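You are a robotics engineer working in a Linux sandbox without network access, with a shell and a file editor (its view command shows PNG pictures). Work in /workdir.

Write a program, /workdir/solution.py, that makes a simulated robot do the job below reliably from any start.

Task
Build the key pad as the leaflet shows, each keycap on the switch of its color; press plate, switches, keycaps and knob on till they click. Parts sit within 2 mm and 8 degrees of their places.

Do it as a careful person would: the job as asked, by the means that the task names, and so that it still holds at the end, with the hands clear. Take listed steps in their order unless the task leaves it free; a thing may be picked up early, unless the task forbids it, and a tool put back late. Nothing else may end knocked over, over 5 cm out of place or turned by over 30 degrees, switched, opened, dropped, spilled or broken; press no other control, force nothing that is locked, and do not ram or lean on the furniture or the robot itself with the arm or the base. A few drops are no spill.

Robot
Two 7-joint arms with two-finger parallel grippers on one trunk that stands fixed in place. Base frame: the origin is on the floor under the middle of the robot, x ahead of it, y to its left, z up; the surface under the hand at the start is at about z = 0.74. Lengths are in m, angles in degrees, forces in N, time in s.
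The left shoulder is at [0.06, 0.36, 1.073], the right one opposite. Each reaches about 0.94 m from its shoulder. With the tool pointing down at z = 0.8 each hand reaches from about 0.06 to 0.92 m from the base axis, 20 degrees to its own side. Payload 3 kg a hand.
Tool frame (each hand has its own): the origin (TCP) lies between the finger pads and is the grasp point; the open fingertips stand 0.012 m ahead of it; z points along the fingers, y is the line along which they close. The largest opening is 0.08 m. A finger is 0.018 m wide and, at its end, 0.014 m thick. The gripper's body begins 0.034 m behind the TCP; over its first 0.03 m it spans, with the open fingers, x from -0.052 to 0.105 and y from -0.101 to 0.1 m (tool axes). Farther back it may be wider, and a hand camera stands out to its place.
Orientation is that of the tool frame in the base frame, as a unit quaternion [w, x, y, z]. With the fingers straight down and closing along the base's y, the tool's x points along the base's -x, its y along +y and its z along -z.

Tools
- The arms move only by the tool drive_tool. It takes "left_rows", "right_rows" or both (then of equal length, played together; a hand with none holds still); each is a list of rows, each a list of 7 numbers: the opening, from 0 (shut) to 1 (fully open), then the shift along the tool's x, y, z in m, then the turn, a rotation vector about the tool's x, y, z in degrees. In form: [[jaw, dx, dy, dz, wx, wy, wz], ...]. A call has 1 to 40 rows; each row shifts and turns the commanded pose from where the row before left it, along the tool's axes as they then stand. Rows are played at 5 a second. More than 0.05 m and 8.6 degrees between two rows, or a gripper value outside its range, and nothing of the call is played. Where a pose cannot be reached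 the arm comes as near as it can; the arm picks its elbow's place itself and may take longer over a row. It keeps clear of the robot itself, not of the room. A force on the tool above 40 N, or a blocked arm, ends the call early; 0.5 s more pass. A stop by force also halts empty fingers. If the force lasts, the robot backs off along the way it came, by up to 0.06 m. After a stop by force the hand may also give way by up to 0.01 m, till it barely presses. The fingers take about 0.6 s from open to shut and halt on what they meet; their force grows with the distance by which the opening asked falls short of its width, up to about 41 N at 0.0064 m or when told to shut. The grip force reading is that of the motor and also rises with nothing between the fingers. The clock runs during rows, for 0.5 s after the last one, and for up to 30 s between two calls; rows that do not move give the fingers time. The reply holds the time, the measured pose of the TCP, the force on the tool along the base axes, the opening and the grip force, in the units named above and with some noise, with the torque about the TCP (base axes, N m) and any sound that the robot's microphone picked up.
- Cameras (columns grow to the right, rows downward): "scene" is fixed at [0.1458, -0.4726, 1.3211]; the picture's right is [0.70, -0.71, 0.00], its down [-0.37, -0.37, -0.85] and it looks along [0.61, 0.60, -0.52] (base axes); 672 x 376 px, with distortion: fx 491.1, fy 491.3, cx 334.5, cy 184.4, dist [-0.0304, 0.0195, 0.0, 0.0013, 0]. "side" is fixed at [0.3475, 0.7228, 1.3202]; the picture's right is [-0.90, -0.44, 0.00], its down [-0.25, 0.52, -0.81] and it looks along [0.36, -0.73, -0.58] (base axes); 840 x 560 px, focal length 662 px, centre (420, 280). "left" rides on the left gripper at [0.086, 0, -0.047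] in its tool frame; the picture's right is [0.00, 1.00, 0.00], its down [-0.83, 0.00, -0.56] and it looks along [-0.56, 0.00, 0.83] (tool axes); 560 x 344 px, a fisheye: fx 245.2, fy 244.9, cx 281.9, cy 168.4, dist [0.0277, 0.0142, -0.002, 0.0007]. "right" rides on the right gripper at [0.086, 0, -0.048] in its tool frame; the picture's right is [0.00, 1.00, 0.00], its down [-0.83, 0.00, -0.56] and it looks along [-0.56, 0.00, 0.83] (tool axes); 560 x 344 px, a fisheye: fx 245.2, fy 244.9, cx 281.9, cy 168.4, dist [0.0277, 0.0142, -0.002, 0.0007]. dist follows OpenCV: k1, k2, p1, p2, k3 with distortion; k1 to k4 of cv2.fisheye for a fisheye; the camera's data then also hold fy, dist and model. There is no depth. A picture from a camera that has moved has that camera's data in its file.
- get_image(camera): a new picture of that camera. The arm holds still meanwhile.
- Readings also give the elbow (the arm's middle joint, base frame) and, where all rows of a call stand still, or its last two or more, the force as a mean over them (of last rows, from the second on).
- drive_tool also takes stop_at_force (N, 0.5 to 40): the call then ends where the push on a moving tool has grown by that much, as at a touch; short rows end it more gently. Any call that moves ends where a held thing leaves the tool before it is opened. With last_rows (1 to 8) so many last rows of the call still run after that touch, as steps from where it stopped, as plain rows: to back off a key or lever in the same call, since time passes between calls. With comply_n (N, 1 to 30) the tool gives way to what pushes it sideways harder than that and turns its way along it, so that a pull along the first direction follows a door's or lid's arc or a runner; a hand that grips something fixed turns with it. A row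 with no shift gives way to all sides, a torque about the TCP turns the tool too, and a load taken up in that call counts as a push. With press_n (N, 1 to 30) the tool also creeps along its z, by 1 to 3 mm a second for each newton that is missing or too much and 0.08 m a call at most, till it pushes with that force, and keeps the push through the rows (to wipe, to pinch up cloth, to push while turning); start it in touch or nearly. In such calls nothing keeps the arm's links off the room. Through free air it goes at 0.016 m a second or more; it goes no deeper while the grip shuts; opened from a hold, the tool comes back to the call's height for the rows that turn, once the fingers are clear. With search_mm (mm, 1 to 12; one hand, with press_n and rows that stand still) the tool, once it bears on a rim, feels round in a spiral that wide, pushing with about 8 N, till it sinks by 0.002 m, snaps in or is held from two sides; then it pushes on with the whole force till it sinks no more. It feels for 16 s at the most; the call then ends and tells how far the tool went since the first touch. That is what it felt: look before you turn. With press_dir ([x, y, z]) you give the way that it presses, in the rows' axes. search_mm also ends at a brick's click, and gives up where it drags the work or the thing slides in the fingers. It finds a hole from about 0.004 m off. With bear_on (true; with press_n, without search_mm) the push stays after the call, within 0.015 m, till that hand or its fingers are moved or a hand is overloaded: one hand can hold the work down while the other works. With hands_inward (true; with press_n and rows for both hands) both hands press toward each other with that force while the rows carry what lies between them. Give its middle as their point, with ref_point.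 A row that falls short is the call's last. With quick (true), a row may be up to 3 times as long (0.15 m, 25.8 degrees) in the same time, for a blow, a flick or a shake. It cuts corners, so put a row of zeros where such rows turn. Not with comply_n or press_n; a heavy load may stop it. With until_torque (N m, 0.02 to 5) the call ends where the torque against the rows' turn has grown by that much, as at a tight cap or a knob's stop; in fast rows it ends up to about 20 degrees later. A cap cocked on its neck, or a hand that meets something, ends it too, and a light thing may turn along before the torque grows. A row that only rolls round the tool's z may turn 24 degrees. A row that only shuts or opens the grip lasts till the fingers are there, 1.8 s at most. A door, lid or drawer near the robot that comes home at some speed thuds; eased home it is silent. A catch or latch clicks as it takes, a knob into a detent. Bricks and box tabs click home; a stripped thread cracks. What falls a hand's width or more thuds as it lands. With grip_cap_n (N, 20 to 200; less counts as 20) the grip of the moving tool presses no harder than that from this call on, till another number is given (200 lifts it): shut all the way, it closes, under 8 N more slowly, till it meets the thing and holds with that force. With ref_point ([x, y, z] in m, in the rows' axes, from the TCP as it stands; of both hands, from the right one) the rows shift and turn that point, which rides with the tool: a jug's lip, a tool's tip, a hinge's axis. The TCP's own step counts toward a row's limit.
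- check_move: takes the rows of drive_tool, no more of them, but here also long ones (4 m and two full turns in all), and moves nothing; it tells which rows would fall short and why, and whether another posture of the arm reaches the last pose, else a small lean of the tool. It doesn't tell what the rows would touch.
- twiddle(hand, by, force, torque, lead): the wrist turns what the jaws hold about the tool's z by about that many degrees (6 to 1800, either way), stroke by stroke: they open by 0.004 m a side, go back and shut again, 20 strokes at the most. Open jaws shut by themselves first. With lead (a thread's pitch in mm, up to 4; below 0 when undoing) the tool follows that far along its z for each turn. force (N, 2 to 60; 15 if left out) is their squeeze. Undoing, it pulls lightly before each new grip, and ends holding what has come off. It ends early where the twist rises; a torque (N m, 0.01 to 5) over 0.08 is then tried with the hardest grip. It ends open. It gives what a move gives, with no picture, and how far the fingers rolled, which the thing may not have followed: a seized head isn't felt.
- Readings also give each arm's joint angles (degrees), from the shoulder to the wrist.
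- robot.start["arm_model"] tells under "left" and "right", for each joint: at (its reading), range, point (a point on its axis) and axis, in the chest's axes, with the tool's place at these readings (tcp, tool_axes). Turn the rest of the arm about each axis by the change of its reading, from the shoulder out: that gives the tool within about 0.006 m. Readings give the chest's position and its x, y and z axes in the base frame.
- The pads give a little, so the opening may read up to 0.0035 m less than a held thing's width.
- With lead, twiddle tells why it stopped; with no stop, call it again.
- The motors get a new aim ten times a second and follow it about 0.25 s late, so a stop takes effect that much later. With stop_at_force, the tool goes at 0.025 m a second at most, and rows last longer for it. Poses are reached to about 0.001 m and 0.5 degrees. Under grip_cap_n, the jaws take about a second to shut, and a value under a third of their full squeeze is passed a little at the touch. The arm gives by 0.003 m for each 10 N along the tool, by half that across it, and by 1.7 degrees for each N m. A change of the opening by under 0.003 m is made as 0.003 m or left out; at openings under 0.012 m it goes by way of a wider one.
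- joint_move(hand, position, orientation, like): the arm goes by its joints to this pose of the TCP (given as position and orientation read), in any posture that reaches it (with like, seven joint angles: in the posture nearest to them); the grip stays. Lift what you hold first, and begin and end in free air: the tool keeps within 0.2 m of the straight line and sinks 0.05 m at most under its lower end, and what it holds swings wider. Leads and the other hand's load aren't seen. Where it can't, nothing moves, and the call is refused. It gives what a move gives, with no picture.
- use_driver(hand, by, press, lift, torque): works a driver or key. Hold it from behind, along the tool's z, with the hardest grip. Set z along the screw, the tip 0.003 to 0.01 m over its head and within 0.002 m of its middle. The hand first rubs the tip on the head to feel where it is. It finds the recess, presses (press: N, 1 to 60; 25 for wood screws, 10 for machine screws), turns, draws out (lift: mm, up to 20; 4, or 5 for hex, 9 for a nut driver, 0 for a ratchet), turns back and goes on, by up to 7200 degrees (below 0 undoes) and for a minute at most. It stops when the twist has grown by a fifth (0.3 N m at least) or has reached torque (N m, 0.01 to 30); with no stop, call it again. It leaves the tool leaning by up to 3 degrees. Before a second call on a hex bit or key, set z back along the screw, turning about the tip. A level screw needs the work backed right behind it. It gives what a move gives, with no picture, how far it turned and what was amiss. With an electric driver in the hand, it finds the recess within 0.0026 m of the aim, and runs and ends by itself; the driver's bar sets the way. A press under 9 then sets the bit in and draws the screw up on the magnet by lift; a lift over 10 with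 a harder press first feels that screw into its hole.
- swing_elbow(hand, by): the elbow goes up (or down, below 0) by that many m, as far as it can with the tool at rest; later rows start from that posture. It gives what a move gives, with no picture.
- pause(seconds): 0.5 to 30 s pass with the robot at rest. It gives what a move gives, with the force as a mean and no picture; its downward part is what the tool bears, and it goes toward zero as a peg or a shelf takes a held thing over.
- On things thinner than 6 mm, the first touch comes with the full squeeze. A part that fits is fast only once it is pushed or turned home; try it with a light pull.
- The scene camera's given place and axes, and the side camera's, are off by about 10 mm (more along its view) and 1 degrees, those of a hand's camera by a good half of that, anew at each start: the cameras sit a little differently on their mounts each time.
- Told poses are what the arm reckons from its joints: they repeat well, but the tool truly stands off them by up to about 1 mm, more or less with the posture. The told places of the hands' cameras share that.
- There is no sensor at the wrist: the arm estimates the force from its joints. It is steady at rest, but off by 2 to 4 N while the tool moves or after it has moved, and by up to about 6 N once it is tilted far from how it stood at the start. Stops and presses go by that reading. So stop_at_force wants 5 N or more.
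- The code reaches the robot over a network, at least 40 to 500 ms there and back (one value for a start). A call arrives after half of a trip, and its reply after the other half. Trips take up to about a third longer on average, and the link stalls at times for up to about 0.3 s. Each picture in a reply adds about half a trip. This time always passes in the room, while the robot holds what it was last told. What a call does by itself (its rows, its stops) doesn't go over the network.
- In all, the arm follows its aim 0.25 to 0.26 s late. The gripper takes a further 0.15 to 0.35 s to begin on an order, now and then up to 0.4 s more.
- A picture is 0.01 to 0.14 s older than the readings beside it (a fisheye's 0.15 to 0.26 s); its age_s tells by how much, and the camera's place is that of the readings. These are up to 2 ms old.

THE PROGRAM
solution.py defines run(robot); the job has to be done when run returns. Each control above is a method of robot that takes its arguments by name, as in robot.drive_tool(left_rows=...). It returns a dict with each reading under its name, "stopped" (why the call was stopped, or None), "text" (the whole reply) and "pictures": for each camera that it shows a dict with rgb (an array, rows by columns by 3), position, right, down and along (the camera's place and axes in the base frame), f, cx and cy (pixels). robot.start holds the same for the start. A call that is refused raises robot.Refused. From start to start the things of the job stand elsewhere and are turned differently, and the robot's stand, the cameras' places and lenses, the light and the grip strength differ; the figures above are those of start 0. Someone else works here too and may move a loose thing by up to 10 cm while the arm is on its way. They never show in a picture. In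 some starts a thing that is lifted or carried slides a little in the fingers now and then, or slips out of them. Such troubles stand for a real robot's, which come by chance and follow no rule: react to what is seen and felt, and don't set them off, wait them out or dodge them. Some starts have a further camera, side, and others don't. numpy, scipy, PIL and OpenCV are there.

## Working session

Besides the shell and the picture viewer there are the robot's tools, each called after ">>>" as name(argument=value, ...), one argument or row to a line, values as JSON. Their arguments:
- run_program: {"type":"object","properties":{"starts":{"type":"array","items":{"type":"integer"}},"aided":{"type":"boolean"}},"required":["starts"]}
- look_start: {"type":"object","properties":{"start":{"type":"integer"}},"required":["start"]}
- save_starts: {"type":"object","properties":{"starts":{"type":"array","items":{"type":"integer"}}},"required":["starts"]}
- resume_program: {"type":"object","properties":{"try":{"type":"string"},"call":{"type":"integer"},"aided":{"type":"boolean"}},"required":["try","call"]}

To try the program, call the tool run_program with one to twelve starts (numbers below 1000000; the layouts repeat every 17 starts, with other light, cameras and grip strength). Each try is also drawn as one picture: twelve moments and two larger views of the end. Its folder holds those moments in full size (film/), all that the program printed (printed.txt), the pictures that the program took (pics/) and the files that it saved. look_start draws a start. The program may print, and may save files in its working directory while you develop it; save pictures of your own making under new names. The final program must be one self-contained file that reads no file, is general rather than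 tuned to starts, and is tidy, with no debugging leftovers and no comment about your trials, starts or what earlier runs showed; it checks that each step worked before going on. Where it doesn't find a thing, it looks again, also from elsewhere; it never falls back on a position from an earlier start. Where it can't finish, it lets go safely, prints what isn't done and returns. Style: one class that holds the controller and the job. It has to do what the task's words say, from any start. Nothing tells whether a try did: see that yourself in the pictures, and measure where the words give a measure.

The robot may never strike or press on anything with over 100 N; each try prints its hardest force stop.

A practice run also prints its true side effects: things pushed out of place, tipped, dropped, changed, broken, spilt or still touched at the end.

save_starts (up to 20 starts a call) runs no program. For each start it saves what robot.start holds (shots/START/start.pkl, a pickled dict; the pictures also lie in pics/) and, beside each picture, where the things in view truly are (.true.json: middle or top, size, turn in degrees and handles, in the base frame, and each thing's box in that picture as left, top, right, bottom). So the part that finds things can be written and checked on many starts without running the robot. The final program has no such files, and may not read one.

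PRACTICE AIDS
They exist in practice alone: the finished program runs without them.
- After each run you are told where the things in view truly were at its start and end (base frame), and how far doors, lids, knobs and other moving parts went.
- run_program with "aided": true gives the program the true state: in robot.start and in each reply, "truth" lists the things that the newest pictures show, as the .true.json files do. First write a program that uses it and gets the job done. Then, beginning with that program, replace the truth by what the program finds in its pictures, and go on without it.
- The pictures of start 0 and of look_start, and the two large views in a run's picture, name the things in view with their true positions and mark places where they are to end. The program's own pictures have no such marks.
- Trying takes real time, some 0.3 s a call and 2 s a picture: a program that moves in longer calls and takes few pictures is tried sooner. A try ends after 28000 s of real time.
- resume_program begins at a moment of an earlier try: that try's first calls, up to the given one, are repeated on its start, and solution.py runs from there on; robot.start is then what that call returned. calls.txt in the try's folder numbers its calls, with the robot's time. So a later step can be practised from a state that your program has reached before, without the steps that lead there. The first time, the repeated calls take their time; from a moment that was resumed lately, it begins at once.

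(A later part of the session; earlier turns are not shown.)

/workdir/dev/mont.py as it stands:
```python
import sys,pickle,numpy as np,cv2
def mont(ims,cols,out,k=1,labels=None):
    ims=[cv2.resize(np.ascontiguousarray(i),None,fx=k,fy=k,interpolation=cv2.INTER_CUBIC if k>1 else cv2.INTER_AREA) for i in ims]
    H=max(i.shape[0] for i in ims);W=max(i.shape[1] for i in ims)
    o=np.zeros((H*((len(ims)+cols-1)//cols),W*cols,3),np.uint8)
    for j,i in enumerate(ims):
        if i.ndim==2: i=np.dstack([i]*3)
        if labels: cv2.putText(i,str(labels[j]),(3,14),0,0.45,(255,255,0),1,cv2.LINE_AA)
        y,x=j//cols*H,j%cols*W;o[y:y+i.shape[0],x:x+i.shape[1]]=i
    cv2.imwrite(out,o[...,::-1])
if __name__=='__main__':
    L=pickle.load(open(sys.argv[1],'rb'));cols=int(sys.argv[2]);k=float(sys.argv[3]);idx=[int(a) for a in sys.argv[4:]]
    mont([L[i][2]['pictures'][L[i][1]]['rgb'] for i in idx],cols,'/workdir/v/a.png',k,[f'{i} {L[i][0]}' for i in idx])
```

```bash
cd /workdir; ls dev; for f in dev/x4[1-9].py dev/x5*.py; do echo "== $f"; head -12 $f | cut -c1-160; done | head -150
```

```text
ba.py
ba2.py
ba3.py
cam.py
ed.py
fake.py
feel.py
fit0.py
lf.py
logged.py
mkres.py
mont.py
shape.py
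shape2.py
sp.py
t_all.py
t_b.py
t_b2.py
t_boff.py
t_cal.py
t_cal2.py
t_cal3.py
t_cands.py
t_col.py
t_crop.py
t_dbg.py
t_drag.py
t_enc.py
t_ev.py
t_far.py
t_far2.py
t_far3.py
t_far4.py
t_gh.py
t_hand.py
t_id.py
t_ik.py
t_knob.py
t_l3.py
t_last.py
t_map.py
t_map2.py
t_mask.py
t_parts.py
t_parts2.py
t_pic.py
t_plan.py
t_plan2.py
t_prof.py
t_roll.py
t_rub.py
t_scan.py
t_scans.py
t_search.py
t_search2.py
t_shove.py
t_slips.py
t_sock.py
t_start.py
t_tmp.py
t_tr.py
t_tray.py
t_truth.py
t_why.py
tl.py
tr.sh
x1.py
x10.py
x11.py
x12.py
x13.py
x14.py
x15.py
x16.py
x17.py
x18.py
x2.py
x20.py
x21.py
x22.py
x23.py
x24.py
x25.py
x3.py
x30.py
x31.py
x32.py
x33.py
x4.py
x40.py
x42.py
x43.py
x44.py
x45.py
x5.py
x50.py
x51.py
x52.py
x53.py
x54.py
x6.py
x7.py
x8.py
x8h.py
x9.py
x_base.py
xlib.py
== dev/x42.py
def run(robot):
    s=Logged(robot)
    try:
        s.survey();s.arm.jaw=.25;a=s.arm;P=np.array([.52,.46*a.side,TABLE]);h=heading(P-a.shoulder)
        for lean in (0,-25,-29,-33,-38,42,47,52,57,62):
            R=pointing(h-90*a.side)@rot('y',lean)
            pose=body('tool',P+UP*.1,R);low=lowest(finger_boxes(pose,.02,.02))-pose.p[2]
            pose.p[2]=TABLE-low
            bodylow=lowest([box(pose,*c) for c in HAND_BULK])-TABLE
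            s.play(between(a,s.tool(),raised(pose,.07),.03,7),3)
            s.go(raised(pose,max(-bodylow,0)+.008))
            t=s.lower(raised(pose,-.004))-.004
== dev/x43.py
def script(s):
    global ROLL
    s.cap=520;s.pops=0;s.clicks=sum(p.kind not in('base','board') for p in with_load(s.things['plate']));name=s.arm.held.name
    s.ways_in=lambda part:[(1,ROLL)]
    def pad():
        v=s.look();t=copy(s.things['plate']);fit([t],[v],(3,3,.01,.01,.01,2),[],(12,8,5,3,2,1.5));return t
    for ROLL,lift,play in ((12,1,2),(12,2,2),(15,1,2),(15,2,2),(12,0,2),(15,0,2),(18,0,2),(12,3,2),(9,2,2),(12,2,2),(15,1,2),(18,1,2),(9,0,3.4)):
        held=s.arm.held
        pose=s.line_up();h=s.feel_stem(pose);ok=s.feel_in(pose,h+3*MM,h-1.5*MM);z=s.tool().p[2]
        s.shift(lift*MM*UP);a=pad();at=s.tool();w=s.width();s.arm.held=None
        s.set_jaw(w+play*MM,4);b=pad();w2=s.width();t1=s.truth[name]['tilt']
        s.shift(28*MM*UP,step=7*MM);c=pad();T=s.truth[name];s.things['plate']=c;seat=s.seat_of(held)
== dev/x44.py
def script(s):
    global ROLL
    s.cap=1000;s.pops=0;s.clicks=sum(p.kind not in('base','board') for p in with_load(s.things['plate']));name=s.arm.held.name
    s.ways_in=lambda part:[(1,ROLL)]
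    def pad():
        v=s.look();t=copy(s.things['plate']);fit([t],[v],(3,3,.01,.01,.01,2),[],(12,8,5,3,2,1.5));return t
    def trial(out,side,radii,play):
        held=s.arm.held
        pose=s.line_up();pose.p=pose.p-out*MM*s.things['plate'].R[:,1]+side*MM*s.things['plate'].R[:,0]
        h=s.feel_stem(pose);s.settle(raised(pose,h+3*MM));depth=pose.p[2]+h-4*MM;drops=[]
        for radius in (*radii,0):
            stopped=s.shift((depth-s.tool().p[2])*UP,step=2*MM,stop_at_force=7);tool=s.tool();ease=0 if stopped else round(tool.p[2]-depth,3)
== dev/x45.py
def script(s):
    s.cap=170;s.pops=0;s.clicks=sum(p.kind not in('base','board') for p in with_load(s.things['plate']));name=s.arm.held.name;held=s.arm.held
    pose=s.aim();pose.p=pose.p+4*MM*s.things["plate"].R[:,1];s.settle(raised(pose,.01));s.lower(pose);s.things[name]=s.release(2*MM)
    while name in s.todo and s.spent[name]<12:
        s.spent[name]+=1;s.attempt(s.advance,name);t=s.truth[name];pl=tbody(s.truth['plate'])
        print(s.robot.n,s.tag,((np.array(t['centre'])-pl.p-pl.R@KEYS[4])@pl.R*1e3).round(1),t['tilt'])
== dev/x5.py
def run(robot):
    x=X(robot,'left',[-4.899e-3,-1.869e-3,5.58e-3,*np.radians([-0.304,0.303,-0.637])])
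    try: go(x)
    finally: x.save()
def go(x):
    x.look()
    def plate(tag):
        b=tbody(x.truth['switch plate']);V=[x.view(b.p,.05,-87,.03,tag)]
        b=tbody(x.truth['switch plate']);fit([b],V,(3,3,3,3,3,3));x.show(b,tag);print(x.truth['switch plate']['foot_top_z']);return b
    b=plate('before')
    g=body('tool',b.p+UP*TIP,down(yaw_of(b.R)))
    x.go(g.p+UP*.02,g.R,jaw=0,still=3)
== dev/x50.py
def boff(s):
    T=s.truth;o=(np.array(T['board']['centre'])-T['base']['centre'])@rot('z',T['board']['yaw'])*1e3
    return o
def cycles(s,n,tag):
    for blk in range(n):
        s.locate('plate',heading(s.things['plate'].p-s.arm.shoulder))
        if boff(s)[2]<15.5: print(tag,'GLITCH silent',blk,boff(s));return True
        pad=s.things['plate'];x=(-39,13,-13)[blk%3] if not any(p.kind=='switch' for p in pad.load) else 13
        R=min((pointing(yaw_of(pad.R)+sw) for sw in(0,180)),key=lambda R:norm(turn_of(R.T@s.tool().R)))
        pose=body('tool',pad.p+pad.R@np.array([x,0,0])*MM+TIP*UP,R)
        s.arm.jaw=0;s.travel(raised(pose,20*MM),rest=6);s.settle(raised(pose,4*MM));s.lower(raised(pose,-3*MM));s.shift(2*MM*UP)
        t=s.tool();out=unit((t.p-s.arm.shoulder)*[1,1,0])
== dev/x51.py
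def boff(s):
    T=s.truth;o=(np.array(T['board']['centre'])-T['base']['centre'])@rot('z',T['board']['yaw'])*1e3
    return o
def cycles(s,n,tag):
    for blk in range(n):
        s.locate('plate',heading(s.things['plate'].p-s.arm.shoulder))
        if boff(s)[2]<15.5: print(tag,'GLITCH before',blk,boff(s));return True
        pad=s.things['plate'];x=(-39,13,-13)[tag%3] if not any(p.kind=='switch' for p in pad.load) else 13
        R=min((pointing(yaw_of(pad.R)+sw) for sw in(0,180)),key=lambda R:norm(turn_of(R.T@s.tool().R)))
        pose=body('tool',pad.p+pad.R@np.array([x,0,0])*MM+TIP*UP,R)
        s.arm.jaw=0;s.travel(raised(pose,20*MM),rest=6);s.settle(raised(pose,4*MM));s.lower(raised(pose,-3*MM));s.shift(2*MM*UP)
        t=s.tool();out=unit((t.p-s.arm.shoulder)*[1,1,0])
== dev/x52.py
def boff(s):
    T=s.truth;return (np.array(T['board']['centre'])-T['base']['centre'])@rot('z',T['board']['yaw'])*1e3
def pinch(s,roll,far=True):
    seat,width=s.seat_of(body('plate',0*UP)),FITS['plate'].width
    s.arm.jaw=(width+12*MM)/OPENING
    pose=s.pose_at(seat,(0,0,-8.3));pose.R=pose.R@rot('x',roll)
    if far: s.travel(raised(pose,22*MM),rest=5)
    else: s.go(raised(pose,6*MM+8*MM),rest=3)
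    if s.go(pose,3*MM): s.shift(2*MM*UP)
    s.set_jaw(width-3*MM,3);s.set_jaw(width+12*MM,3)
    s.shift((22 if far else 14)*MM*UP,step=7*MM)
Logged.square_up=lambda s: pinch(s,2.6)
== dev/x53.py
def boff(s):
    T=s.truth;return (np.array(T['board']['centre'])-T['base']['centre'])@rot('z',T['board']['yaw'])*1e3
def bad(s):
    s.call('get_image',camera=s.arm.name);return boff(s)[2]<15.5
def run(robot):
    s=Logged(robot);N=Counter();c=s.chance=np.random.default_rng(int(robot.start['left_position'][0]*1e5))
    try:
        s.survey();s.prepare();s.read_leaflet();s.orient()
        s.todo=["board","plate"]+[f"{c} switch" for c in s.colours]
        while 'plate' in s.todo and s.robot.n<250: s.attempt(s.advance,s.todo[0])
        for k in range(200):
            if s.readings['t']>2500: print('no glitch');break
== dev/x54.py
def boff(s):
    T=s.truth;return (np.array(T['board']['centre'])-T['base']['centre'])@rot('z',T['board']['yaw'])*1e3
def loc(s):
    s.locate('plate',heading(s.things['plate'].p-s.arm.shoulder));return boff(s)[2]<15.5
def pinch2(s):
    seat,width=s.things['plate'],FITS['plate'].width
    s.arm.jaw=(width+12*MM)/OPENING
    for x in(46,-44):
        pose=s.pose_at(seat,(x,0,-8));s.travel(raised(pose,22*MM),rest=4)
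        if s.go(pose,4*MM): s.shift(2*MM*UP)
        s.set_jaw(width-3*MM,3);s.set_jaw(width+12*MM,3);s.shift(22*MM*UP,step=8*MM)
def flush(s):
```

```bash
cd /workdir; cat src/a_geom.py
```

```text
"""Builds the key pad: circuit board, plate, six switches, six keycaps and the knob.

Lengths are in metres; angles are in degrees unless they are parts of a rotation vector.
A body's frame has z up and its origin in the middle of its underside; for the board and
the plate it lies in the top face, with x toward the knob.
"""
from collections import Counter
from copy import copy
from itertools import product
from types import SimpleNamespace as Record

import cv2
import numpy as np
from scipy.signal import fftconvolve
from scipy.spatial.transform import Rotation

MM = 1e-3
UP = np.array([0.0, 0.0, 1.0])
TOOL_DOWN = np.diag([-1.0, 1.0, -1.0])

# The kit.
KEYS = np.array([[x, y, 0] for y in (15, -15) for x in (-39, -13, 13)]) * MM
SHAFT = np.array([46, 0, 0]) * MM
POSTS = np.array([[x, y, 0] for x in (-59, 59) for y in (-22, 22)]) * MM
# Stacked tapers: (width at the foot, width at the top, z of the foot, z of the top), in mm.
TAPERS = {"switch": [(15.6, 15.6, 5.0, 6.0), (14.8, 12.4, 6.0, 11.0)],
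          "keycap": [(18.0, 18.0, 0.0, 5.0), (18.0, 14.5, 5.0, 9.9)]}
# The switch's black housing and its white stem, likewise.
HOUSING, STEM = (12.6, 13.8, 0.0, 5.0), (4.4, 4.4, 11.0, 15.0)
HEART = {"switch": 8 * MM, "keycap": 5 * MM, "knob": 8.2 * MM}
# The colours: lowest hue, highest hue, least saturation.
HUES = {"red": (-25, 11, 0.22), "orange": (11, 35, 0.31), "yellow": (35, 75, 0.31), "green": (85, 165, 0.28),
        "blue": (200, 248, 0.18), "purple": (248, 330, 0.14)}
# In mm: the base's length, width, height and fillet; the width and height of the brass on its posts,
# bare and with the board on; the knob's top radius, height and side radius; a tray's size.
BASE_SHAPE = (146.0, 73.9, 14.5, 5.7)
FLANGE, COLLAR = (11.3, 17.8), (8.0, 20.0)
KNOB_SHAPE = (10.3, 16.0, 10.4)
TRAY_SHAPE = (209.2, 179.2, 9.2)
TABLE = 0.74
LEAFLET_LEAN = np.radians(30)

# Where to look for things: the middle of the table, the span round it and the step.
ROOM = (np.array([0.68, 0, TABLE]), (0.36, 0.6), 3 * MM)
LEVELS = {"leaflet": 0, "base": 0, "board": 15 * MM, "plate": 19 * MM}

# For each kind of part, in mm: its width between the fingers; the z of its widest place; how far
# beyond that the fingertips may go when it is to be fitted; the z of its seat over the base's
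# underside; how high over the seat it is clear of it; and how high over it it has found its way in.
FITS = {kind: Record(width=width * MM, waist=waist * MM, depths=np.array(depths) * MM, seat=seat * MM,
                     clear=clear * MM, caught=caught * MM)
        for kind, width, waist, depths, seat, clear, caught in (
            ("board", 58, -1, (3.6, 2.6, 1.6, -0.7), 20, 15, 1.7),
            ("plate", 58, -1.5, (4.5, 3.5, 2.5, -0.5), 25, 11, 3.2),
            ("switch", 15.6, 5.5, (-1.3,), 20, 7.5, 2.4),
            ("keycap", 18, 3.5, (1.4,), 31.6, 7, 2.6),
            ("knob", 20.8, 8, (2.0, 0.0, -3.0), 29, 14.5, 10.2))}

# The robot: fingertips beyond the TCP, widest opening, longest span from shoulder to wrist.
TIP = 12.3 * MM
OPENING = 0.08
PINCH = 16 * MM
SQUEEZE = 4.5 * MM
STRETCH = 0.702
LEANS = (-28, 46)
ROLL = 15
PARK = np.array([0.56, 0.52, 1.08])
# The most steps that are spent on one part.
PATIENCE = 30


# ---------------------------------------------------------------------------- geometry

def rot(axis, degrees):
    return Rotation.from_euler(axis, degrees, degrees=True).as_matrix()


def turn(vector):
    return Rotation.from_rotvec(vector).as_matrix()


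def turn_of(matrix):
    return Rotation.from_matrix(matrix).as_rotvec()


def yaw_of(matrix):
    return heading(matrix[:, 0])


def heading(way):
    return np.degrees(np.arctan2(way[1], way[0]))


def tilt_of(matrix):
    return np.degrees(np.arccos(np.clip(matrix[2, 2], -1, 1)))


def wrap(degrees, period=360):
    return (degrees + period / 2) % period - period / 2


def norm(v):
    return np.linalg.norm(v, axis=-1)


def unit(v):
    return v / (norm(v)[..., None] + 1e-12)


def body(kind, p, R=np.eye(3), colour=None):
    """A thing with a pose. Its load is what is fixed to it, given in its frame."""
    return Record(kind=kind, p=np.array(p, float), R=np.array(R, float), colour=colour, score=0.0, edges=0, load=[],
                  name=f"{colour} {kind}" if colour else kind)


def placed(thing, frame):
    """A copy of a body that is given in a frame, in the axes that the frame is given in."""
    return body(thing.kind, frame.p + frame.R @ thing.p, frame.R @ thing.R, thing.colour)


def relative(thing, frame):
    """A copy of a body, given in a frame."""
    return body(thing.kind, (thing.p - frame.p) @ frame.R, frame.R.T @ thing.R, thing.colour)


def raised(pose, height):
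    return body(pose.kind, pose.p + height * UP, pose.R, pose.colour)


def with_load(thing):
    return [thing] + [placed(part, thing) for part in thing.load]


def slab(x, y, z0, z1, at=(0, 0)):
    return (at[0] - x, at[1] - y, z0), (at[0] + x, at[1] + y, z1)


# The boxes (mm) that a body fills.
BULK = {"table": [slab(1500, 1500, -100, 0)],
        "tray": [slab(104.6, 89.6, 0, 4)] + [slab(2.3, 89.6, 0, 9.2, (s * 102.3, 0)) for s in (-1, 1)]
                + [slab(104.6, 2.3, 0, 9.2, (0, s * 87.3)) for s in (-1, 1)],
        "ribs": [slab(22.5, 3, 0, 13, at) for at in product((-48, 48), (-50, -29.5, 29.5, 50))],
        "base": [slab(73, 37, 0, 14.5)] + [slab(3, 3, 14.5, 29, post / MM) for post in POSTS],
        "board": [slab(66, 29, -2, 0), slab(7, 7, 0, 7, SHAFT / MM), slab(3, 3, 7, 21, SHAFT / MM)],
        "plate": [slab(66, 29, -3, 0)],
        "switch": [slab(7.8, 7.8, 0, 11), slab(2.2, 2.2, 11, 15)],
        "keycap": [slab(9, 9, 0, 9.9)],
        "knob": [slab(10.2, 10.2, 0, 16.5)]}


def box(frame, low, high):
    """A box given by two corners (mm) in a frame: its middle, its axes and its half sizes."""
    low, high = np.array(low) * MM, np.array(high) * MM
    return frame.p + frame.R @ ((low + high) / 2), frame.R, np.abs(high - low) / 2


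def boxes_of(*things):
    boxes = []
    for thing in things:
        if thing.kind == "leaflet":
            sheet = body("sheet", thing.p, thing.R @ turn([-LEAFLET_LEAN, 0, 0]))
            boxes += [box(sheet, (-215, -4, 0), (215, 10, 300)), box(sheet, (-215, 0, 0), (215, 110, 200))]
        else:
            boxes += [box(thing, *corners) for corners in BULK[thing.kind]]
    return boxes


def stack(boxes):
    return tuple(np.array(column) for column in zip(*boxes))


def hidden(eye, points, boxes):
    """Which points the boxes hide from the eye; a box that is only grazed hides nothing."""
    if not boxes:
        return np.zeros(len(points), bool)
    middles, R, half = stack(boxes)
    half, R = half[..., None] - 0.5 * MM, R.transpose(0, 2, 1)
    start, way = R @ (eye - middles)[..., None], R @ (points - eye).T + 1e-12
    a, b = (-half - start) / way, (half - start) / way
    enter, leave = np.minimum(a, b).max(1), np.maximum(a, b).min(1)
    return ((enter < leave) & (enter < 1 - MM / norm(points - eye)) & (leave > 0)).any(0)


def blinds(tool, opening):
    """The boxes of the gripper that stand in its camera's view."""
    g = opening / 2 / MM
    return [box(tool, *slab(33, 102, -100, -33))] + [
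        box(tool, (-w, s * (g + a), z0), (w, s * (g + b), z1)) for s in (-1, 1)
        for w, a, b, z0, z1 in ((10.5, 0, 15.5, -8.5, 13.5), (12.5, 5.5, 32, -40, -6))]


# ---------------------------------------------------------------------------- cameras

def make_view(picture):
    """A picture with its camera; 'light' is the picture in linear brightness."""
    u, _, vt = np.linalg.svd(np.array([picture["right"], picture["down"], picture["along"]], float).T)
    rgb = np.asarray(picture["rgb"], np.float32) / 255
    view = Record(told_p=np.array(picture["position"], float), told_R=u @ vt, rgb=rgb,
                  f=np.array([picture["f"], picture.get("fy", picture["f"])]),
                  c=np.array([picture["cx"], picture["cy"]]),
                  k=np.array(picture.get("dist", np.zeros(5)), float),
                  fisheye=picture.get("model") == "fisheye",
                  light=cv2.GaussianBlur(rgb ** 2.2, (0, 0), 0.6), blocks=[], features={})
    set_mount(view, np.zeros(6))
    return view


def set_mount(view, mount):
    """Corrects the camera's told place by a shift and a turn in its own axes."""
    view.p = view.told_p + view.told_R @ mount[:3]
    view.R = view.told_R @ turn(mount[3:])


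def project(view, points):
    q = (np.asarray(points) - view.p) @ view.R
    k = view.k
    if view.fisheye:
        r = np.hypot(q[..., 0], q[..., 1]) + 1e-12
        t = np.arctan2(r, q[..., 2])
        s = t * t
        flat = q[..., :2] * (t * (1 + s * (k[0] + s * (k[1] + s * (k[2] + s * k[3])))) / r)[..., None]
    else:
        depth = np.maximum(q[..., 2], 1e-3)
        x, y = np.clip(q[..., 0] / depth, -2, 2), np.clip(q[..., 1] / depth, -2, 2)
        s = x * x + y * y
        g = np.maximum(1 + s * (k[0] + s * (k[1] + s * k[4])), 0.8)
        flat = np.stack([x * g + 2 * k[2] * x * y + k[3] * (s + 2 * x * x),
                         y * g + k[2] * (s + 2 * y * y) + 2 * k[3] * x * y], -1)
    return flat * view.f + view.c


def in_picture(view, uv, margin=4):
    rows, cols = view.rgb.shape[:2]
    ok = (uv[..., 0] > margin) & (uv[..., 0] < cols - margin) & (uv[..., 1] > margin) & (uv[..., 1] < rows - margin)
    if view.fisheye:
        ok &= norm((uv - view.c) / view.f) < 1.12 - margin / view.f[0]
    return ok


def sample(image, uv):
    """The image's values at an array of pixel positions, rows by columns by 2."""
    return cv2.remap(image, uv.astype(np.float32), None, cv2.INTER_CUBIC, borderMode=cv2.BORDER_REPLICATE)


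# ---------------------------------------------------------------------------- fitting edges

def square(middle, width, depth, z, count, share=0.7):
    """Points along the sides of a level rectangle (mm), with their outward normals."""
    points, normals = [], []
    for n, a, b in (((1, 0), width, depth), ((-1, 0), width, depth), ((0, 1), depth, width), ((0, -1), depth, width)):
        along = np.linspace(-share, share, count)[:, None] * b / 2 * np.array([-n[1], n[0], 0])
        points.append(middle + (along + np.array([n[0] * a / 2, n[1] * a / 2, z])) * MM)
        normals.append(np.tile([n[0], n[1], 0.0], (count, 1)))
    return np.vstack(points), np.vstack(normals)


def ring(middle, radius, z, count):
    a = np.arange(count) * 2 * np.pi / count
    normals = np.c_[np.cos(a), np.sin(a), 0 * a]
    return middle + (radius * normals + z * UP) * MM, normals


def join(pieces):
    return tuple(np.concatenate(column) for column in zip(*pieces))


def level_edges(points, normals, keep=slice(None)):
    """Level edges as (points, tangents, the way out of the body)."""
    return points[keep], np.cross(UP, normals)[keep], normals[keep]


def taper_corners(foot, top, z0, z1):
    signs = np.array([[1, -1], [1, 1], [-1, 1], [-1, -1]]) / 2
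    return np.r_[np.c_[signs * foot, [z0] * 4], np.c_[signs * top, [z1] * 4]] * MM


def taper_outline(eye, corners, count=7):
    """The edges of a square taper that lie on its outline as seen from the eye."""
    low, high = corners[:4], corners[4:]
    sides = unit(np.cross(np.roll(low, -1, 0) - low, high - low))
    edges = []
    for i in range(4):
        j = (i + 1) % 4
        edges += [(low[i], low[j], sides[i], -UP), (high[i], high[j], sides[i], UP),
                  (low[j], high[j], sides[i], sides[j])]
    pieces = [(np.zeros((0, 3)),) * 3]
    for a, b, n1, n2 in edges:
        if (n1 @ (eye - a) > 0) != (n2 @ (eye - a) > 0) and norm(b - a) > 2.5 * MM:
            steps = np.linspace(0.15, 0.85, count) if norm(b - a) > 9 * MM else np.linspace(0.3, 0.7, 3)
            points = a + steps[:, None] * (b - a)
            pieces.append((points, np.tile(unit(b - a), (len(steps), 1)), np.tile(n1 + n2, (len(steps), 1))))
    return join(pieces)


def edges_of(thing, view):
    """The edges of a body that a view shows well, by cue: {cue: (points, tangents, ways out)}."""
    eye = (view.p - thing.p) @ thing.R

    def away(points, normals):
        return ((eye - points) * normals).sum(1) < 0

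    if thing.kind == "plate":
        filled = [part.p for part in thing.load if part.kind != "board"]
        holes = [square(middle, size, size, 0, 4, 0.6) for middle, size in zip([*KEYS, SHAFT], [14.3] * 6 + [14.7])
                 if all(norm((middle - p)[:2]) > 5 * MM for p in filled)]
        points, normals = join([square(0 * UP, 132, 58, 0, 20, 0.9)] + [(p, -n) for p, n in holes])
        return {"any": level_edges(points, normals, away(points, normals))}
    if thing.kind == "board":
        middles = KEYS * [0.996, 0.994, 0] - [0.15 * MM, 0, 0]
        return {"line": level_edges(*join([square(k, 11.93, 11.93, 0.4, 4, 0.6) for k in middles]))}
    if thing.kind == "base":
        length, width, height, fillet = BASE_SHAPE
        brass, level = COLLAR if thing.load else FLANGE
        points, normals = square(0 * UP, length - 2 * fillet, width - 2 * fillet, height - fillet, 24, 0.85)
        beyond = away(points, normals)
        graze = np.cross(np.cross(UP, normals), points - eye)
        points = points + unit(graze) * np.sign((graze * normals).sum(1))[:, None] * fillet * MM
        rings, out = join([ring(post, brass / 2, level, 20) for post in POSTS])
        behind = (unit((rings - eye) * [1, 1, 0]) * out).sum(1) > 0.6
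        return {"dark": level_edges(points, normals, beyond),
                "brass": level_edges(rings, out, ~behind)}
    if thing.kind == "tray":
        points, normals = square(0 * UP, *TRAY_SHAPE, 24, 0.88)
        return {"grey": level_edges(points, normals, away(points, normals))}
    if thing.kind == "leaflet":
        points, normals = square(np.array([0, 148.5, 0]) * MM, 420, 297, 0, 40, 0.96)
        sheet = turn([np.pi / 2 - LEAFLET_LEAN, 0, 0]).T
        return {"grey": tuple(column @ sheet for column in level_edges(points, normals, points[:, 1] < 0.1))}
    if thing.kind == "knob":
        radius, height, side = KNOB_SHAPE
        pieces, reach = [], np.hypot(*eye[:2])
        for z, faces in ((0.5, eye[2] < 0), (height, eye[2] > height * MM)):
            rim = level_edges(*ring(0 * UP, radius, z, 40))
            behind = away(rim[0], rim[2])
            # The near half of a rim shows only where the knob lies on its side.
            keep = behind if faces else ~behind & (tilt_of(thing.R) % 135 > 45)
            pieces.append(tuple(column[keep] for column in rim))
        if reach > 2 * side * MM:
            for sign in (-1, 1):
                a = np.arctan2(eye[1], eye[0]) + sign * np.arccos(side * MM / reach)
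                out = np.tile([np.cos(a), np.sin(a), 0], (6, 1))
                pieces.append(((out * side + np.outer(np.linspace(4, 14, 6), UP)) * MM, np.tile(UP, (6, 1)), out))
        return {"any": join(pieces)}
    tapers = [taper_corners(*taper) for taper in TAPERS[thing.kind]]
    hulls = [cv2.convexHull(project(view, corners @ thing.R.T + thing.p).astype(np.float32)) for corners in tapers]
    pieces, frame = [], body("frame", 0 * UP)
    for corners, other in zip(tapers, hulls[::-1]):
        edges = taper_outline(eye, corners)
        uv = project(view, edges[0] @ thing.R.T + thing.p)
        keep = np.array([cv2.pointPolygonTest(other, (float(u), float(v)), True) < 0.1 for u, v in uv], bool)
        if thing.kind == "switch":
            keep &= ~hidden(eye, edges[0], [box(frame, *slab(3.7, 3.7, 10, 16.5)), box(frame, *slab(7.6, 7.6, -1, 5))])
        pieces.append(tuple(column[keep] for column in edges))
    return {"colour": join(pieces)}


def painted(view, colour):
    """The saturation of those pixels that have the hue of a colour."""
    if colour not in view.features:
        hue, vivid, value = cv2.split(cv2.cvtColor(cv2.GaussianBlur(view.rgb, (0, 0), 0.7), cv2.COLOR_RGB2HSV))
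        low, high, _ = HUES[colour]
        view.features[colour] = ((hue - low) % 360 < high - low) * np.maximum(vivid - 0.012 / (value + 1e-3), 0)
    return view.features[colour]


def inner_colour(thing, view):
    """The colour that a switch or keycap has in a view, as a unit vector."""
    z = TAPERS[thing.kind][-1][3]
    points = np.vstack([ring(0 * UP, 5, z, 12)[0], ring(0 * UP, 6, z - 4, 12)[0]])
    uv = project(view, points @ thing.R.T + thing.p)[None]
    weights = np.maximum(sample(painted(view, thing.colour), uv)[0], 0.01) ** 2
    return unit(weights @ unit(np.maximum(sample(view.light, uv)[0], 1e-5)))


def find_edges(view, uv, normals, cue, reach, colour=None):
    """Searches along each normal for the edge; gives its offset (px) and how clear it is (0 to 1)."""
    steps = np.arange(-reach - 2.5, reach + 2.51, 0.25)
    across = np.c_[-normals[:, 1], normals[:, 0]][:, None]
    line = uv[:, None] + steps[None, :, None] * normals[:, None]
    light = np.maximum(sum(sample(view.light, line + o * across) for o in (-0.9, 0, 0.9)) / 3, 0)
    if cue == "colour" and reach <= 2:
        value = np.einsum("nsc,nc->ns", light, unit(light[:, 2:9].mean(1) - light[:, -9:-2].mean(1)))
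    elif cue in ("colour", "brass"):
        light = np.sqrt(light)
        colour = unit(np.sqrt([1.0, 0.45, 0.06] if cue == "brass" else colour))
        outside = unit(light[:, -5:].mean(1) + 0.05)
        apart = colour - outside * (outside @ colour)[:, None]
        value = np.einsum("nsc,nc->ns", light, apart / np.maximum(norm(apart), 0.15)[:, None])
    elif cue == "grey":
        value = light[..., 0] - light[..., 1] * (light[:, -5:, 0].sum(1) / (light[:, -5:, 1].sum(1) + 1e-6))[:, None]
        if reach > 2:
            value *= light[..., 1].mean(1, keepdims=True) / (light[..., 1] + 0.01)
    else:
        value = light.mean(2)
    if cue == "line":
        strength = value[:, 10:-10] - (value[:, :-20] + value[:, 20:]) / 2
    else:
        strength = (value[:, :-8] - value[:, 8:])[:, 6:-6]
        strength = {"dark": -strength, "any": np.abs(strength)}.get(cue, strength)
    offsets, rows = steps[10:-10], np.arange(len(uv))
    best = np.clip((strength * (1 - 0.4 * (offsets / reach) ** 2)).argmax(1), 1, len(offsets) - 2)
    for _ in range(3):
        best = np.clip(best + (strength[rows, best + 1] > strength[rows, best]).astype(int)
                       - (strength[rows, best - 1] > strength[rows, best]), 1, len(offsets) - 2)
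    a, b, c = (strength[rows, best + d] for d in (-1, 0, 1))
    shift = np.clip(0.5 * (a - c) / np.minimum(a - 2 * b + c, -1e-9), -1, 1)
    level = light.mean(2)[rows, best + 10]
    clear = np.clip(b / ({"any": 0.12, "grey": 0.1, "colour": 0.2, "brass": 0.2}.get(cue, 0.3) * level + 0.003) - 0.15, 0, 1)
    return offsets[best] + 0.25 * shift, clear * (b >= np.maximum(a, c))


def observe(thing, view, reach, others=()):
    """Matches the edges of a body and of what lies on it in a view: (points of the body, normals, pixels, weights)."""
    pieces = [(np.zeros((0, 3)), np.zeros((0, 2)), np.zeros((0, 2)), np.zeros(0))]
    parts = with_load(thing)
    for part in [thing] + [part for part in parts[1:] if part.kind in TAPERS or thing.kind == "base"]:
        blocks = view.blocks + boxes_of(*(other for other in [*parts, *others] if other is not part))
        for cue, (points, tangents, ways) in edges_of(part, view).items():
            world = points @ part.R.T + part.p
            uv = project(view, world)
            keep = in_picture(view, uv) & ~hidden(view.p, world, blocks)
            if not keep.any():
                continue
            world, uv = world[keep], uv[keep]
            tangents = project(view, world + tangents[keep] @ part.R.T * 1e-4) - uv
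            normals = unit(np.c_[tangents[:, 1], -tangents[:, 0]])
            normals *= np.sign(((project(view, world + ways[keep] @ part.R.T * 1e-4) - uv) * normals).sum(1))[:, None]
            colour = inner_colour(part, view) if cue == "colour" else None
            offsets, clear = find_edges(view, uv, normals, cue, reach, colour)
            pieces.append(((world - thing.p) @ thing.R, normals, uv + offsets[:, None] * normals, clear))
    return join(pieces)


def fit(things, views, slack, others=(), reaches=(5, 3, 2, 1.5), mount=None):
    """Moves bodies until their edges lie on those in the views.

    slack says how far the first poses may be off: x, y, z in mm, then degrees about these
    axes. The others may hide edges. A mount that is given is refined along with the poses.
    Each body gets a score: the share of its visible edges that were found where they belong.
    """
    own = np.r_[np.array(slack[:3]) * MM, np.radians(slack[3:])]
    sigma = np.r_[np.tile(own, len(things)), np.r_[[8 * MM] * 3, [0.015] * 3] * (mount is not None)] + 1e-7
    total = np.r_[np.zeros(6 * len(things)), np.zeros(6) if mount is None else mount]
    for reach in reaches:
        matches = [(i, view, observe(thing, view, reach, others)) for i, thing in enumerate(things) for view in views]
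        for _ in range(4):
            hessian, slope = np.diag(sigma ** -2), total / sigma ** 2
            found, seen = np.zeros(len(things)), np.zeros(len(things))
            for i, view, (points, normals, pixels, clear) in matches:
                arms = points @ things[i].R.T
                world = arms + things[i].p
                uv, *near = project(view, world + 1e-5 * np.eye(4, 3, -1)[:, None])
                error = ((uv - pixels) * normals).sum(1)
                pull = ((near - uv) * normals).sum(2).T * 1e5
                rows = np.zeros((len(error), len(total)))
                rows[:, 6 * i:6 * i + 6] = np.c_[pull, np.cross(arms, pull)]
                rows[:, -6:] = -np.c_[pull @ view.told_R, np.cross(world - view.p, pull) @ view.R]
                weight = clear / (1 + (error / (0.3 * reach)) ** 2) / (0.35 * reach) ** 2
                hessian += rows.T @ (rows * weight[:, None])
                slope += rows.T @ (weight * error)
                found[i] += ((np.abs(error) < 0.8) & (clear > 0.2)).sum()
                seen[i] += len(error)
            step = -sigma * np.linalg.solve(hessian * np.outer(sigma, sigma), slope * sigma)
            total += step
            for i, (thing, change) in enumerate(zip(things, step[:-6].reshape(-1, 6))):
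                thing.p, thing.R = thing.p + change[:3], turn(change[3:]) @ thing.R
                thing.score, thing.edges = found[i] / max(seen[i], 8), int(found[i])
            if mount is not None:
                mount[:] = total[-6:]
                for view in views:
                    set_mount(view, mount)
```

```bash
cd /workdir/dev; cat t_boff.py; cat t_b2.py; cat x54.py; cat tl.py | head -40
```

```text
import sys
from tl import *
def offs(v):
    e=v.e;pad=copy(e['things']['plate'])
    if norm(v.p-pad.p)>.2: return
    set_mount(v,e['mount'])
    fit([pad],[v],(3,3,2,.3,.3,2),(),(8,5,3,2,1.5))
    if pad.score<.7: return
    b=placed(body('board',[0,0,-.005]),pad);oth=[p for p in with_load(pad) if p.kind in HEART]
    wall=Record(**vars(v))
    wall.blocks=v.blocks+[box(pad,*slab(66,3.5,-3,0,(0,y))) for y in(-25.5,25.5)]+[box(pad,*slab(66,8,-3,0))]+[box(pad,*slab(6,29,-3,0,(x,0))) for x in(-52,-26,0,26)]
    fit([b],[wall],(2,2,0,0,0,0),oth,(3,2,1.5))
    if b.edges>=14: return relative(b,pad).p[:2]*1e3,(v.p-pad.p)@pad.R
if __name__=='__main__':
  for run in sys.argv[1:]:
    try: V=load(run,slice(0,90))
    except Exception as e: continue
    out=[]
    for k,v in enumerate(V):
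        e=v.e
        if e['pad']!='plate' or v.tag not in('line_up','locate') or e['arm']!=e['builder'] or 'switch' not in e['todo'][0]: continue
        o=offs(v)
        if o and len(out)<6: out.append('%5.2f,%5.2f%s'%(*o[0],'<>'[int(o[1][0]>e['things']['plate'].p[0]*0-.013)]))
    if out: print(run.ljust(12),' '.join(out),flush=True)
from t_boff import *
for run in sys.argv[1:]:
    V=[v for v in load(run,slice(0,85)) if v.e['pad']=='plate' and v.tag=='locate'];O=[]
    for a,b in zip(V[::2],V[1::2]):
        o=[offs(a),offs(b)]
        O.append('%5.2f,%5.2f'%tuple((o[0][0]+o[1][0])/2) if o[0] and o[1] else '     -     ')
    print(run,'first',O[0]);print('  nudged ',' '.join(O[1:17:2]));print('  treated',' '.join(O[2:18:2]))
def boff(s):
    T=s.truth;return (np.array(T['board']['centre'])-T['base']['centre'])@rot('z',T['board']['yaw'])*1e3
def loc(s):
    s.locate('plate',heading(s.things['plate'].p-s.arm.shoulder));return boff(s)[2]<15.5
def pinch2(s):
    seat,width=s.things['plate'],FITS['plate'].width
    s.arm.jaw=(width+12*MM)/OPENING
    for x in(46,-44):
        pose=s.pose_at(seat,(x,0,-8));s.travel(raised(pose,22*MM),rest=4)
        if s.go(pose,4*MM): s.shift(2*MM*UP)
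        s.set_jaw(width-3*MM,3);s.set_jaw(width+12*MM,3);s.shift(22*MM*UP,step=8*MM)
def flush(s):
    pad=s.things['plate'];s.arm.jaw=0
    for side in(1,-1):
        pose=s.pose_at(pad,(side*80,0,-8));s.travel(raised(pose,22*MM),rest=5)
        if s.go(pose,4*MM): s.shift(2*MM*UP)
        way=-side*pad.R[:,0];t=s.tool()
        s.play([body('tool',t.p+way*k*MM,t.R) for k in(2,3,4,5,6,7,8,8,8,5,3,3)]+[body('tool',t.p+way*3*MM+z*MM*UP,t.R) for z in(6,14,22)],1)
        pad.p=pad.p+way*3*MM
def nudge(s,a):
    pad=s.things['plate'];way=pad.R@rot('z',a)[:,0]
    pose=s.pose_at(pad,(46,0,9));s.arm.jaw=.2
    s.travel(raised(pose,25*MM),rest=5);s.go(pose,4*MM);s.set_jaw(0,3);s.shift(way*3*MM,step=MM);s.set_jaw(.016,3);s.shift(25*MM*UP)
def taps(s,x):
    pose=s.pose_at(s.things['plate'],(x,0,0))
    s.arm.jaw=0;s.travel(raised(pose,20*MM),rest=5);s.go(raised(pose,4*MM));s.lower(raised(pose,-3*MM));s.shift(2*MM*UP)
    t=s.tool();s.play([raised(t,z*MM) for z in[-2,-4,-6,-8,-8,-5,-2,1,2]*4+[8,16,24]],0)
def run(robot):
    s=Logged(robot);N=Counter()
    try:
        s.survey();any(s.attempt(s.prepare) for _ in range(3));s.read_leaflet();s.orient()
        s.todo=["board","plate"]+[f"{c} switch" for c in s.colours]
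        while 'plate' in s.todo and s.robot.n<250: s.attempt(s.advance,s.todo[0])
        if loc(s): print('GLITCH at plate');return
        for k in range(26):
            a=(135,315,225,45)[k%4];T=k<12
            nudge(s,a);p1=s.pops
            if loc(s): print('GLITCH at nudge',k,a,boff(s).round(1));return
            if T: flush(s)
            p2=s.pops;pinch2(s);p3=s.pops;taps(s,(-39,-13,13)[k%3])
            if loc(s): print('GLITCH block',k,'T' if T else 'C',a,'pops',p1,p2,p3,s.pops,boff(s).round(1));return
            if s.pops: print('pop only',k);s.pops=0
        print('no glitch')
    except Exception: traceback.print_exc(limit=-2)
    finally: s.save()
"""dev helpers: load the sources, draw overlays"""
import sys,pickle,glob,json,time
sys.path.insert(0,'/workdir/dev')
from mont import mont
open('/workdir/v/all.py','w').write(''.join(open(_f).read() for _f in sorted(glob.glob('/workdir/src/[a-y]_*.py'))));exec(compile(''.join(open(_f).read() for _f in sorted(glob.glob('/workdir/src/[a-y]_*.py'))),'/workdir/v/all.py','exec'))
np.set_printoptions(suppress=True,linewidth=170,precision=3)
def logview(e,mount=None):
    tag,h,r=e[:3];v=make_view(r['pictures'][h])
    if mount is not None:set_mount(v,mount)
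    if h+'_position' in r:
        q=r[h+'_orientation'];v.tool=body('tool',r[h+'_position'],Rotation.from_quat([q[1],q[2],q[3],q[0]]).as_matrix())
        v.blocks=blinds(v.tool,r[h+'_gripper_width'])
    return v
def overlay(v,things,k=4,size=None,reach=1.5,gamma=.7):
    things=things if isinstance(things,list) else [things]
    im=cv2.resize((255*v.rgb**gamma).astype(np.uint8),None,fx=k,fy=k,interpolation=cv2.INTER_CUBIC)
    for t in things:
        P,n,q,w=observe(t,v,reach);uv=project(v,P@t.R.T+t.p)
        for a,b,c,m in zip(uv,q,w,n):
            good=abs((a-b)@m)<.8 and c>.2
            cv2.circle(im,tuple(np.round((a+.5)*k-.5).astype(int).tolist()),1,(0,255,255) if good else (255,0,255),-1)
    if size:
        u=(project(v,things[0].p+things[0].R@UP*.007)*k).astype(int);s=int(size*k//2)
        im=np.pad(im,((s,s),(s,s),(0,0)));u=np.clip(u,0,[im.shape[1]-2*s,im.shape[0]-2*s]);im=im[u[1]:u[1]+2*s,u[0]:u[0]+2*s]
    return np.ascontiguousarray(im)
def tbody(t):
    n=t['name'];p=np.array(t['centre'],float);R=rot('z',t['yaw'])
    if n=='switch plate': p[2]=t['foot_top_z'][1];return body('plate',p,R)
    if n=='pad circuit board': p[2]-=.0098;return body('board',p,R)
    p[2]=t['foot_top_z'][0]
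    if n=='pad base': return body('base',p,R)
    if n=='volume knob': return body('knob',p,R)
    return body(n.split()[1],p,R,n.split()[0])
M3=np.array([-4.899e-3,-1.869e-3,5.58e-3,*np.radians([-0.304,0.303,-0.637])])
def rect(v,c,size,cell,z,g=.7):
    n=(np.array(size)/cell).astype(int);X,Y=np.meshgrid(c[0]+(np.arange(n[0])-n[0]/2)*cell,c[1]-(np.arange(n[1])-n[1]/2)*cell)
    uv=project(v,np.dstack([X,Y,X*0+z]));return (255*np.clip(sample(v.rgb,uv),0,1)**g*in_picture(v,uv)[...,None]).astype(np.uint8)
def truths(files):
    T={}
    for f in files:
```

```bash
cd /workdir; cat src/f_look.py
```

```text
    # ------------------------------------------------------------------------ looking

    def hand_view(self, picture):
        view, tool = make_view(picture), self.tool()
        set_mount(view, self.arm.mount)
        view.tool, view.blocks = tool, blinds(tool, self.width()) + self.held_boxes(tool)
        self.arm.view = view
        return view

    def look(self):
        return self.hand_view(self.call("get_image", camera=self.arm.name)["pictures"][self.arm.name])

    def would_see(self, pose, points):
        """The share of the points that the hand's camera would show from a pose."""
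        view = Record(**vars(self.arm.view))
        camera = placed(relative(body("camera", view.p, view.R), view.tool), pose)
        view.p, view.R = camera.p, camera.R
        blocks = blinds(pose, self.width()) + self.held_boxes(pose)
        return np.mean(in_picture(view, project(view, points), 12) & ~hidden(view.p, points, blocks))

    def view(self, point, at, yaw=None, lean=(0, 0, 0)):
        """Takes a picture with a point at a place (mm) in the tool's frame, or as near to that as can be."""
        yaw = yaw_and_lean(self.tool().R)[0] if yaw is None else yaw
        obstacles, inward = self.obstacles(), unit((self.arm.shoulder - point) * [1, 1, 0])
        points = ring(point, 12, 0, 6)[0]
        changes = product((0, 15, -15, 30, -30, 60, -60, 90, -90, 135, -135, 180), (0, 10, 20, 40, 70), (0, 15, 30, 50, 80, 120))
        for swing, up, back in sorted(changes, key=lambda change: abs(change[0]) + change[1] * 1.5 + change[2] * 1.2):
            R = pointing(yaw + swing) @ turn(np.radians(lean))
            pose = body("tool", point - R @ np.array(at) * MM + (up * UP + back * inward) * MM, R)
            if self.is_free(pose, obstacles) and self.would_see(pose, points) == 1:
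                self.travel(pose)
                return self.look()
        raise RuntimeError("there is no place to look from")

    def others(self, *but):
        """The things that can hide part of another."""
        return [part for name, thing in self.things.items() if name not in but and name != "table"
                for part in with_load(thing) if part.kind not in HEART or part.score or part is not thing]

    def survey(self):
        """Finds the leaflet, the trays and the large parts in the first pictures."""
        pictures = self.robot.start["pictures"]
        views = [make_view(pictures[name]) for name in ("scene", "side") if name in pictures]
        for self.arm in self.arms:
            views.append(self.hand_view(pictures[self.arm.name]))
        for kind, level in LEVELS.items():
            self.things[kind] = max((search(kind, view, ROOM[0] + level * UP, *ROOM[1:])[0]
                                     for view in (views if kind == "leaflet" else views[-2:])), key=lambda m: m.score)
        self.builder, self.helper = sorted(self.arms, key=lambda arm: norm(arm.shoulder - self.things["base"].p))
        for arm in self.arms:
            tray = max(search("tray", arm.view, *ROOM, count=2), key=lambda tray: tray.p[1] * arm.side)
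            self.things[arm.name + " tray"] = tray
        self.arm = self.helper
        self.use(self.builder)

    def match(self, name, view, span):
        """The pose of a large thing that lies within a span of where it was, or None."""
        old, table = self.things[name], self.things["table"].p[2]
        levels = [0] if old.kind not in FITS else [FITS[name].seat] if name == self.pad else np.array([4, 16, 28, 40]) * MM
        thing = max((search(old.kind, view, [*old.p[:2], table + level], (span, span), 2 * MM)[0] for level in levels),
                    key=lambda m: m.score)
        if old.kind == "base" and thing.R[:, 0] @ old.R[:, 0] < 0:
            thing.R = thing.R @ rot("z", 180)
        thing.load, likeness = old.load, thing.score
        lean = 6 if old.kind in ("board", "plate") else 1
        fit([thing], [view], (8, 8, 8, lean, lean, 4), self.others(name), (12, 8, 5, 3, 2))
        return thing if likeness > 0.5 and thing.score > 0.5 else None

    def track(self, name, views, slack=(3, 3, 2, 1, 1, 2)):
        """Refines the pose of a large thing; tells whether the views bear it out."""
        thing = copy(self.things[name])
        fit([thing], views, slack, self.others(name), (8, 5, 3, 2, 1.5))
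        if thing.score < 0.62 or thing.edges < 20:
            return False
        self.things[name] = thing
        return True

    def sight(self, name, at, yaw):
        """Gets a large thing into view. If it isn't where it was, it is looked for from higher up."""
        for height in (180, 300, 0):
            view = self.view(self.things[name].p, at, yaw)
            thing = self.match(name, view, 0.11)
            if thing and norm(thing.p - self.things[name].p) > 30 * MM:
                self.things[name] = thing
                view = self.view(thing.p, at, yaw)
                thing = self.match(name, view, 0.03)
            if thing:
                self.things[name] = thing
                return view
            if height:
                view = self.view(self.things[name].p, (20, at[1], height), yaw + height / 4)
                self.things[name] = self.match(name, view, height * MM) or self.things[name]
        raise RuntimeError(f"the {name} is not to be seen")

    def locate(self, name, yaw):
        """Measures the pose of a large thing from two sides."""
        views = [self.sight(name, (10, 35, 85), yaw)]
        views.append(self.view(self.things[name].p, (10, -35, 85), yaw))
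        if not self.track(name, views, (3, 3, 3, 3, 3, 2)):
            raise RuntimeError(f"the views of the {name} don't agree")
        return views

    def calibrate(self, name):
        """Finds how the hand's camera sits on its mount, from views all round the plate or a tray."""
        arm, height = self.arm, 75 if name == "plate" else 115
        arm.mount[:], yaw = 0, heading(self.things[name].p - arm.shoulder)
        views = [self.sight(name, (25, 0, height) if name == "plate" else (-10, 0, 160), yaw)]
        rough = self.things[name]
        for swing, aside, lean in ((20, 0, (0, 0, 0)), (75, 70, (0, 0, 0)), (75, -70, (0, 0, 0)), (110, 0, (18, 0, 0)),
                                   (180, -60, (0, 0, 0)), (180, 60, (0, 0, 0)), (140, 0, (-18, -15, 0))):
            views.append(self.view(rough.p, (25, aside, height), yaw - arm.side * swing, lean))
        for swing in (0, 90):
            thing, arm.mount[:] = body(rough.kind, rough.p, rough.R @ rot("z", swing)), 0
            for count in range(1, len(views) + 1):
                set_mount(views[count - 1], arm.mount)
                fit([thing], views[:count], (8, 8, 8, 3, 3, 4), self.others(name), (16, 12, 8, 5, 3, 2, 1.5), arm.mount)
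            if thing.score > 0.85:
                self.things[name] = thing
                return views
        raise RuntimeError(f"the views of the {name} don't agree")

    def read_leaflet(self):
        """Learns from the leaflet which colour goes where."""
        for height, aside in ((110, 0), (150, 30), (90, -30)):
            old = self.things["leaflet"]
            panel = old.p + old.R @ on_leaflet(np.zeros((1, 3)))[0]
            view = self.view(panel, (-20, aside, height), yaw_of(old.R) + 90)
            leaflet = search("leaflet", view, old.p, (0.11, 0.11), 2 * MM)[0]
            self.colours = colours_on(leaflet, view)
            if leaflet.score > 0.75 and self.colours:
                self.things["leaflet"] = leaflet
                self.track("leaflet", [view], (5, 5, 0.5, 0.1, 0.1, 3))
                return
        raise RuntimeError("the leaflet could not be read")

    def seeds(self, views, middle, span, large):
        """Places round a point where a small part may be, by colour (None for the knob)."""
        seeds, cell = {colour: [] for colour in [*HUES, None]}, 1.3 * MM
        for level in (10, 18, 26, 34, 44):
            centre = np.array([*middle[:2], self.things["table"].p[2] + level * MM])
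            if level > 18 and all(norm(thing.p - centre) > span + 0.08 for thing in large if thing.kind in FITS or
                                  thing.kind == "base"):
                break
            layouts = [(view, *lay_out(view, centre, span, cell, large)) for view in views]
            for colour in seeds:
                # A switch that lies on its head shows little of its colour.
                least = 0.1 if self.todo[0] == f"{colour} switch" else 0.3
                if colour or level > 10:
                    seeds[colour] += [(strength, centre + [*where * cell, 0 if colour else -8 * MM])
                                      for where, strength in spots(colour, layouts, cell, least)]
        return {colour: [seed for _, seed in sorted(found, key=lambda spot: -spot[0])[:8]]
                for colour, found in seeds.items()}

    def is_likely(self, part, fixed):
        """Whether a small part fits its views well enough and lies on something, not in it."""
        knob, lying = part.kind == "knob", tilt_of(part.R) % 135 > 45
        if part.score < 0.5 or part.cover < 0.3 + 0.1 * knob or part.worth < 1.05 + 0.1 * knob or knob and lying and self.todo[0] != "knob":
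            return False
        walls = stack(boxes_of(self.things["table"], *(other for other in fixed if other.kind != "board" or lying)))
        return (clearance(boxes_of(raised(part, 5 * MM)), walls) > -3 * MM
                and clearance(boxes_of(part), self.obstacles(part.name)) < 6 * MM)

    def follow_tray(self, name, views, span):
        """Keeps up with a tray, which may have been moved."""
        old, slack = self.things[name], (4, 4, 0.5, 0.1, 0.1, 2)
        if not self.track(name, views, slack):
            self.things[name] = self.match(name, views[-1], min(span, 0.11)) or old
            if not self.track(name, views, slack):
                self.things[name] = old

    def scan(self, views, middle, span):
        """Notes the loose small parts that some views show round a point; gives their names."""
        for arm in self.arms:
            if norm(self.things[arm.name + " tray"].p - middle) < span + 0.15:
                self.follow_tray(arm.name + " tray", views, span)
        loose = [thing for thing in self.things.values() if thing.kind in HEART]
        fixed, found = self.others(*(thing.name for thing in loose)), []
        # A keycap may hide its own switch.
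        shown = [part for part in fixed if part.kind != "switch" or self.todo[0] != f"{part.colour} keycap"]
        for colour, seeds in self.seeds(views, middle, span, shown).items():
            for seed in [heart(old) for old in loose if old.colour == colour and norm(old.p - middle) < span] + seeds:
                sure = [part for part in shown if part.kind in HEART] + [part for part in found if part.worth > 1.4]
                if any(in_line(part, seed, views) for part in sure if colour in (None, part.colour)):
                    continue
                part = identify(colour, seed, views, shown + [other for other in found if other.colour != colour])
                if part and part.name not in [other.name for other in fixed] and self.is_likely(part, shown):
                    rivals = [other.name for other in found if other.name == part.name or other.colour == colour
                              and (in_line(other, heart(part), views) or in_line(part, heart(other), views))]
                    if all(other.worth < part.worth for other in found if other.name in rivals):
                        found = [other for other in found if other.name not in rivals] + [part]
        for old in loose:
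            if any(norm(heart(old) - heart(part)) < 12 * MM for part in found):
                del self.things[old.name]
        for part in found:
            flat = body(part.kind, part.p, rot("z", yaw_of(part.R)), part.colour)
            fit([flat], views, (1, 1, 1, 0, 0, 3), shown + [other for other in found if other is not part], (3, 2, 1.5))
            self.things[part.name] = flat if tilt_of(part.R) < 20 and flat.score > part.score - 0.12 else part
        return [part.name for part in found]

    def inspect(self, name, yaw):
        """Looks closely at where a part is thought to be; gives the views if it is there."""
        point = heart(self.things[name])
        views = [self.view(point, at, yaw) for at in ((50, 45, 50), (25, -40, 50))]
        if name not in self.scan(views, point, 55 * MM):
            return None
        return views if norm(heart(self.things[name]) - point) < 15 * MM else self.inspect(name, yaw)

    def hunt(self, name):
        """Looks for a small part: first round where it was, then all over the table."""
        start = self.things.get(name, self.things[self.helper.name + " tray"]).p * [1, 1, 0] + TABLE * UP
        places = [np.array([x, y, TABLE]) for x in (0.45, 0.64, 0.83) for y in np.arange(-0.5, 0.51, 0.2)]
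        for place in [start] + sorted(places, key=lambda place: norm(place - start)):
            self.engage(min(self.arms, key=lambda arm: norm(arm.shoulder - place) - 0.08 * (arm is self.arm)))
            yaw = heading(place - self.arm.shoulder) + self.chance.uniform(-15, 15)
            try:
                views = [self.view(place, (-15, aside, 130), yaw + swing)
                         for aside, swing in ((50, 0), (-50, 0), (0, -90 * self.arm.side))]
            except RuntimeError:
                continue
            if name in self.scan(views, place, 0.17) and self.inspect(name, yaw):
                return
        self.spent[name] += PATIENCE / 4
        raise RuntimeError(f"the {name} is not to be found")

    def engage(self, arm):
        """Lets an arm work; before its first task the helper gets to know its camera and the small parts."""
        self.use(arm)
        if arm.level is None:
            name = arm.name + " tray"
            views = self.calibrate(name)
            arm.level = self.things["table"].p[2] = self.things[name].p[2]
            self.scan(views, self.things[name].p, 0.2)
```

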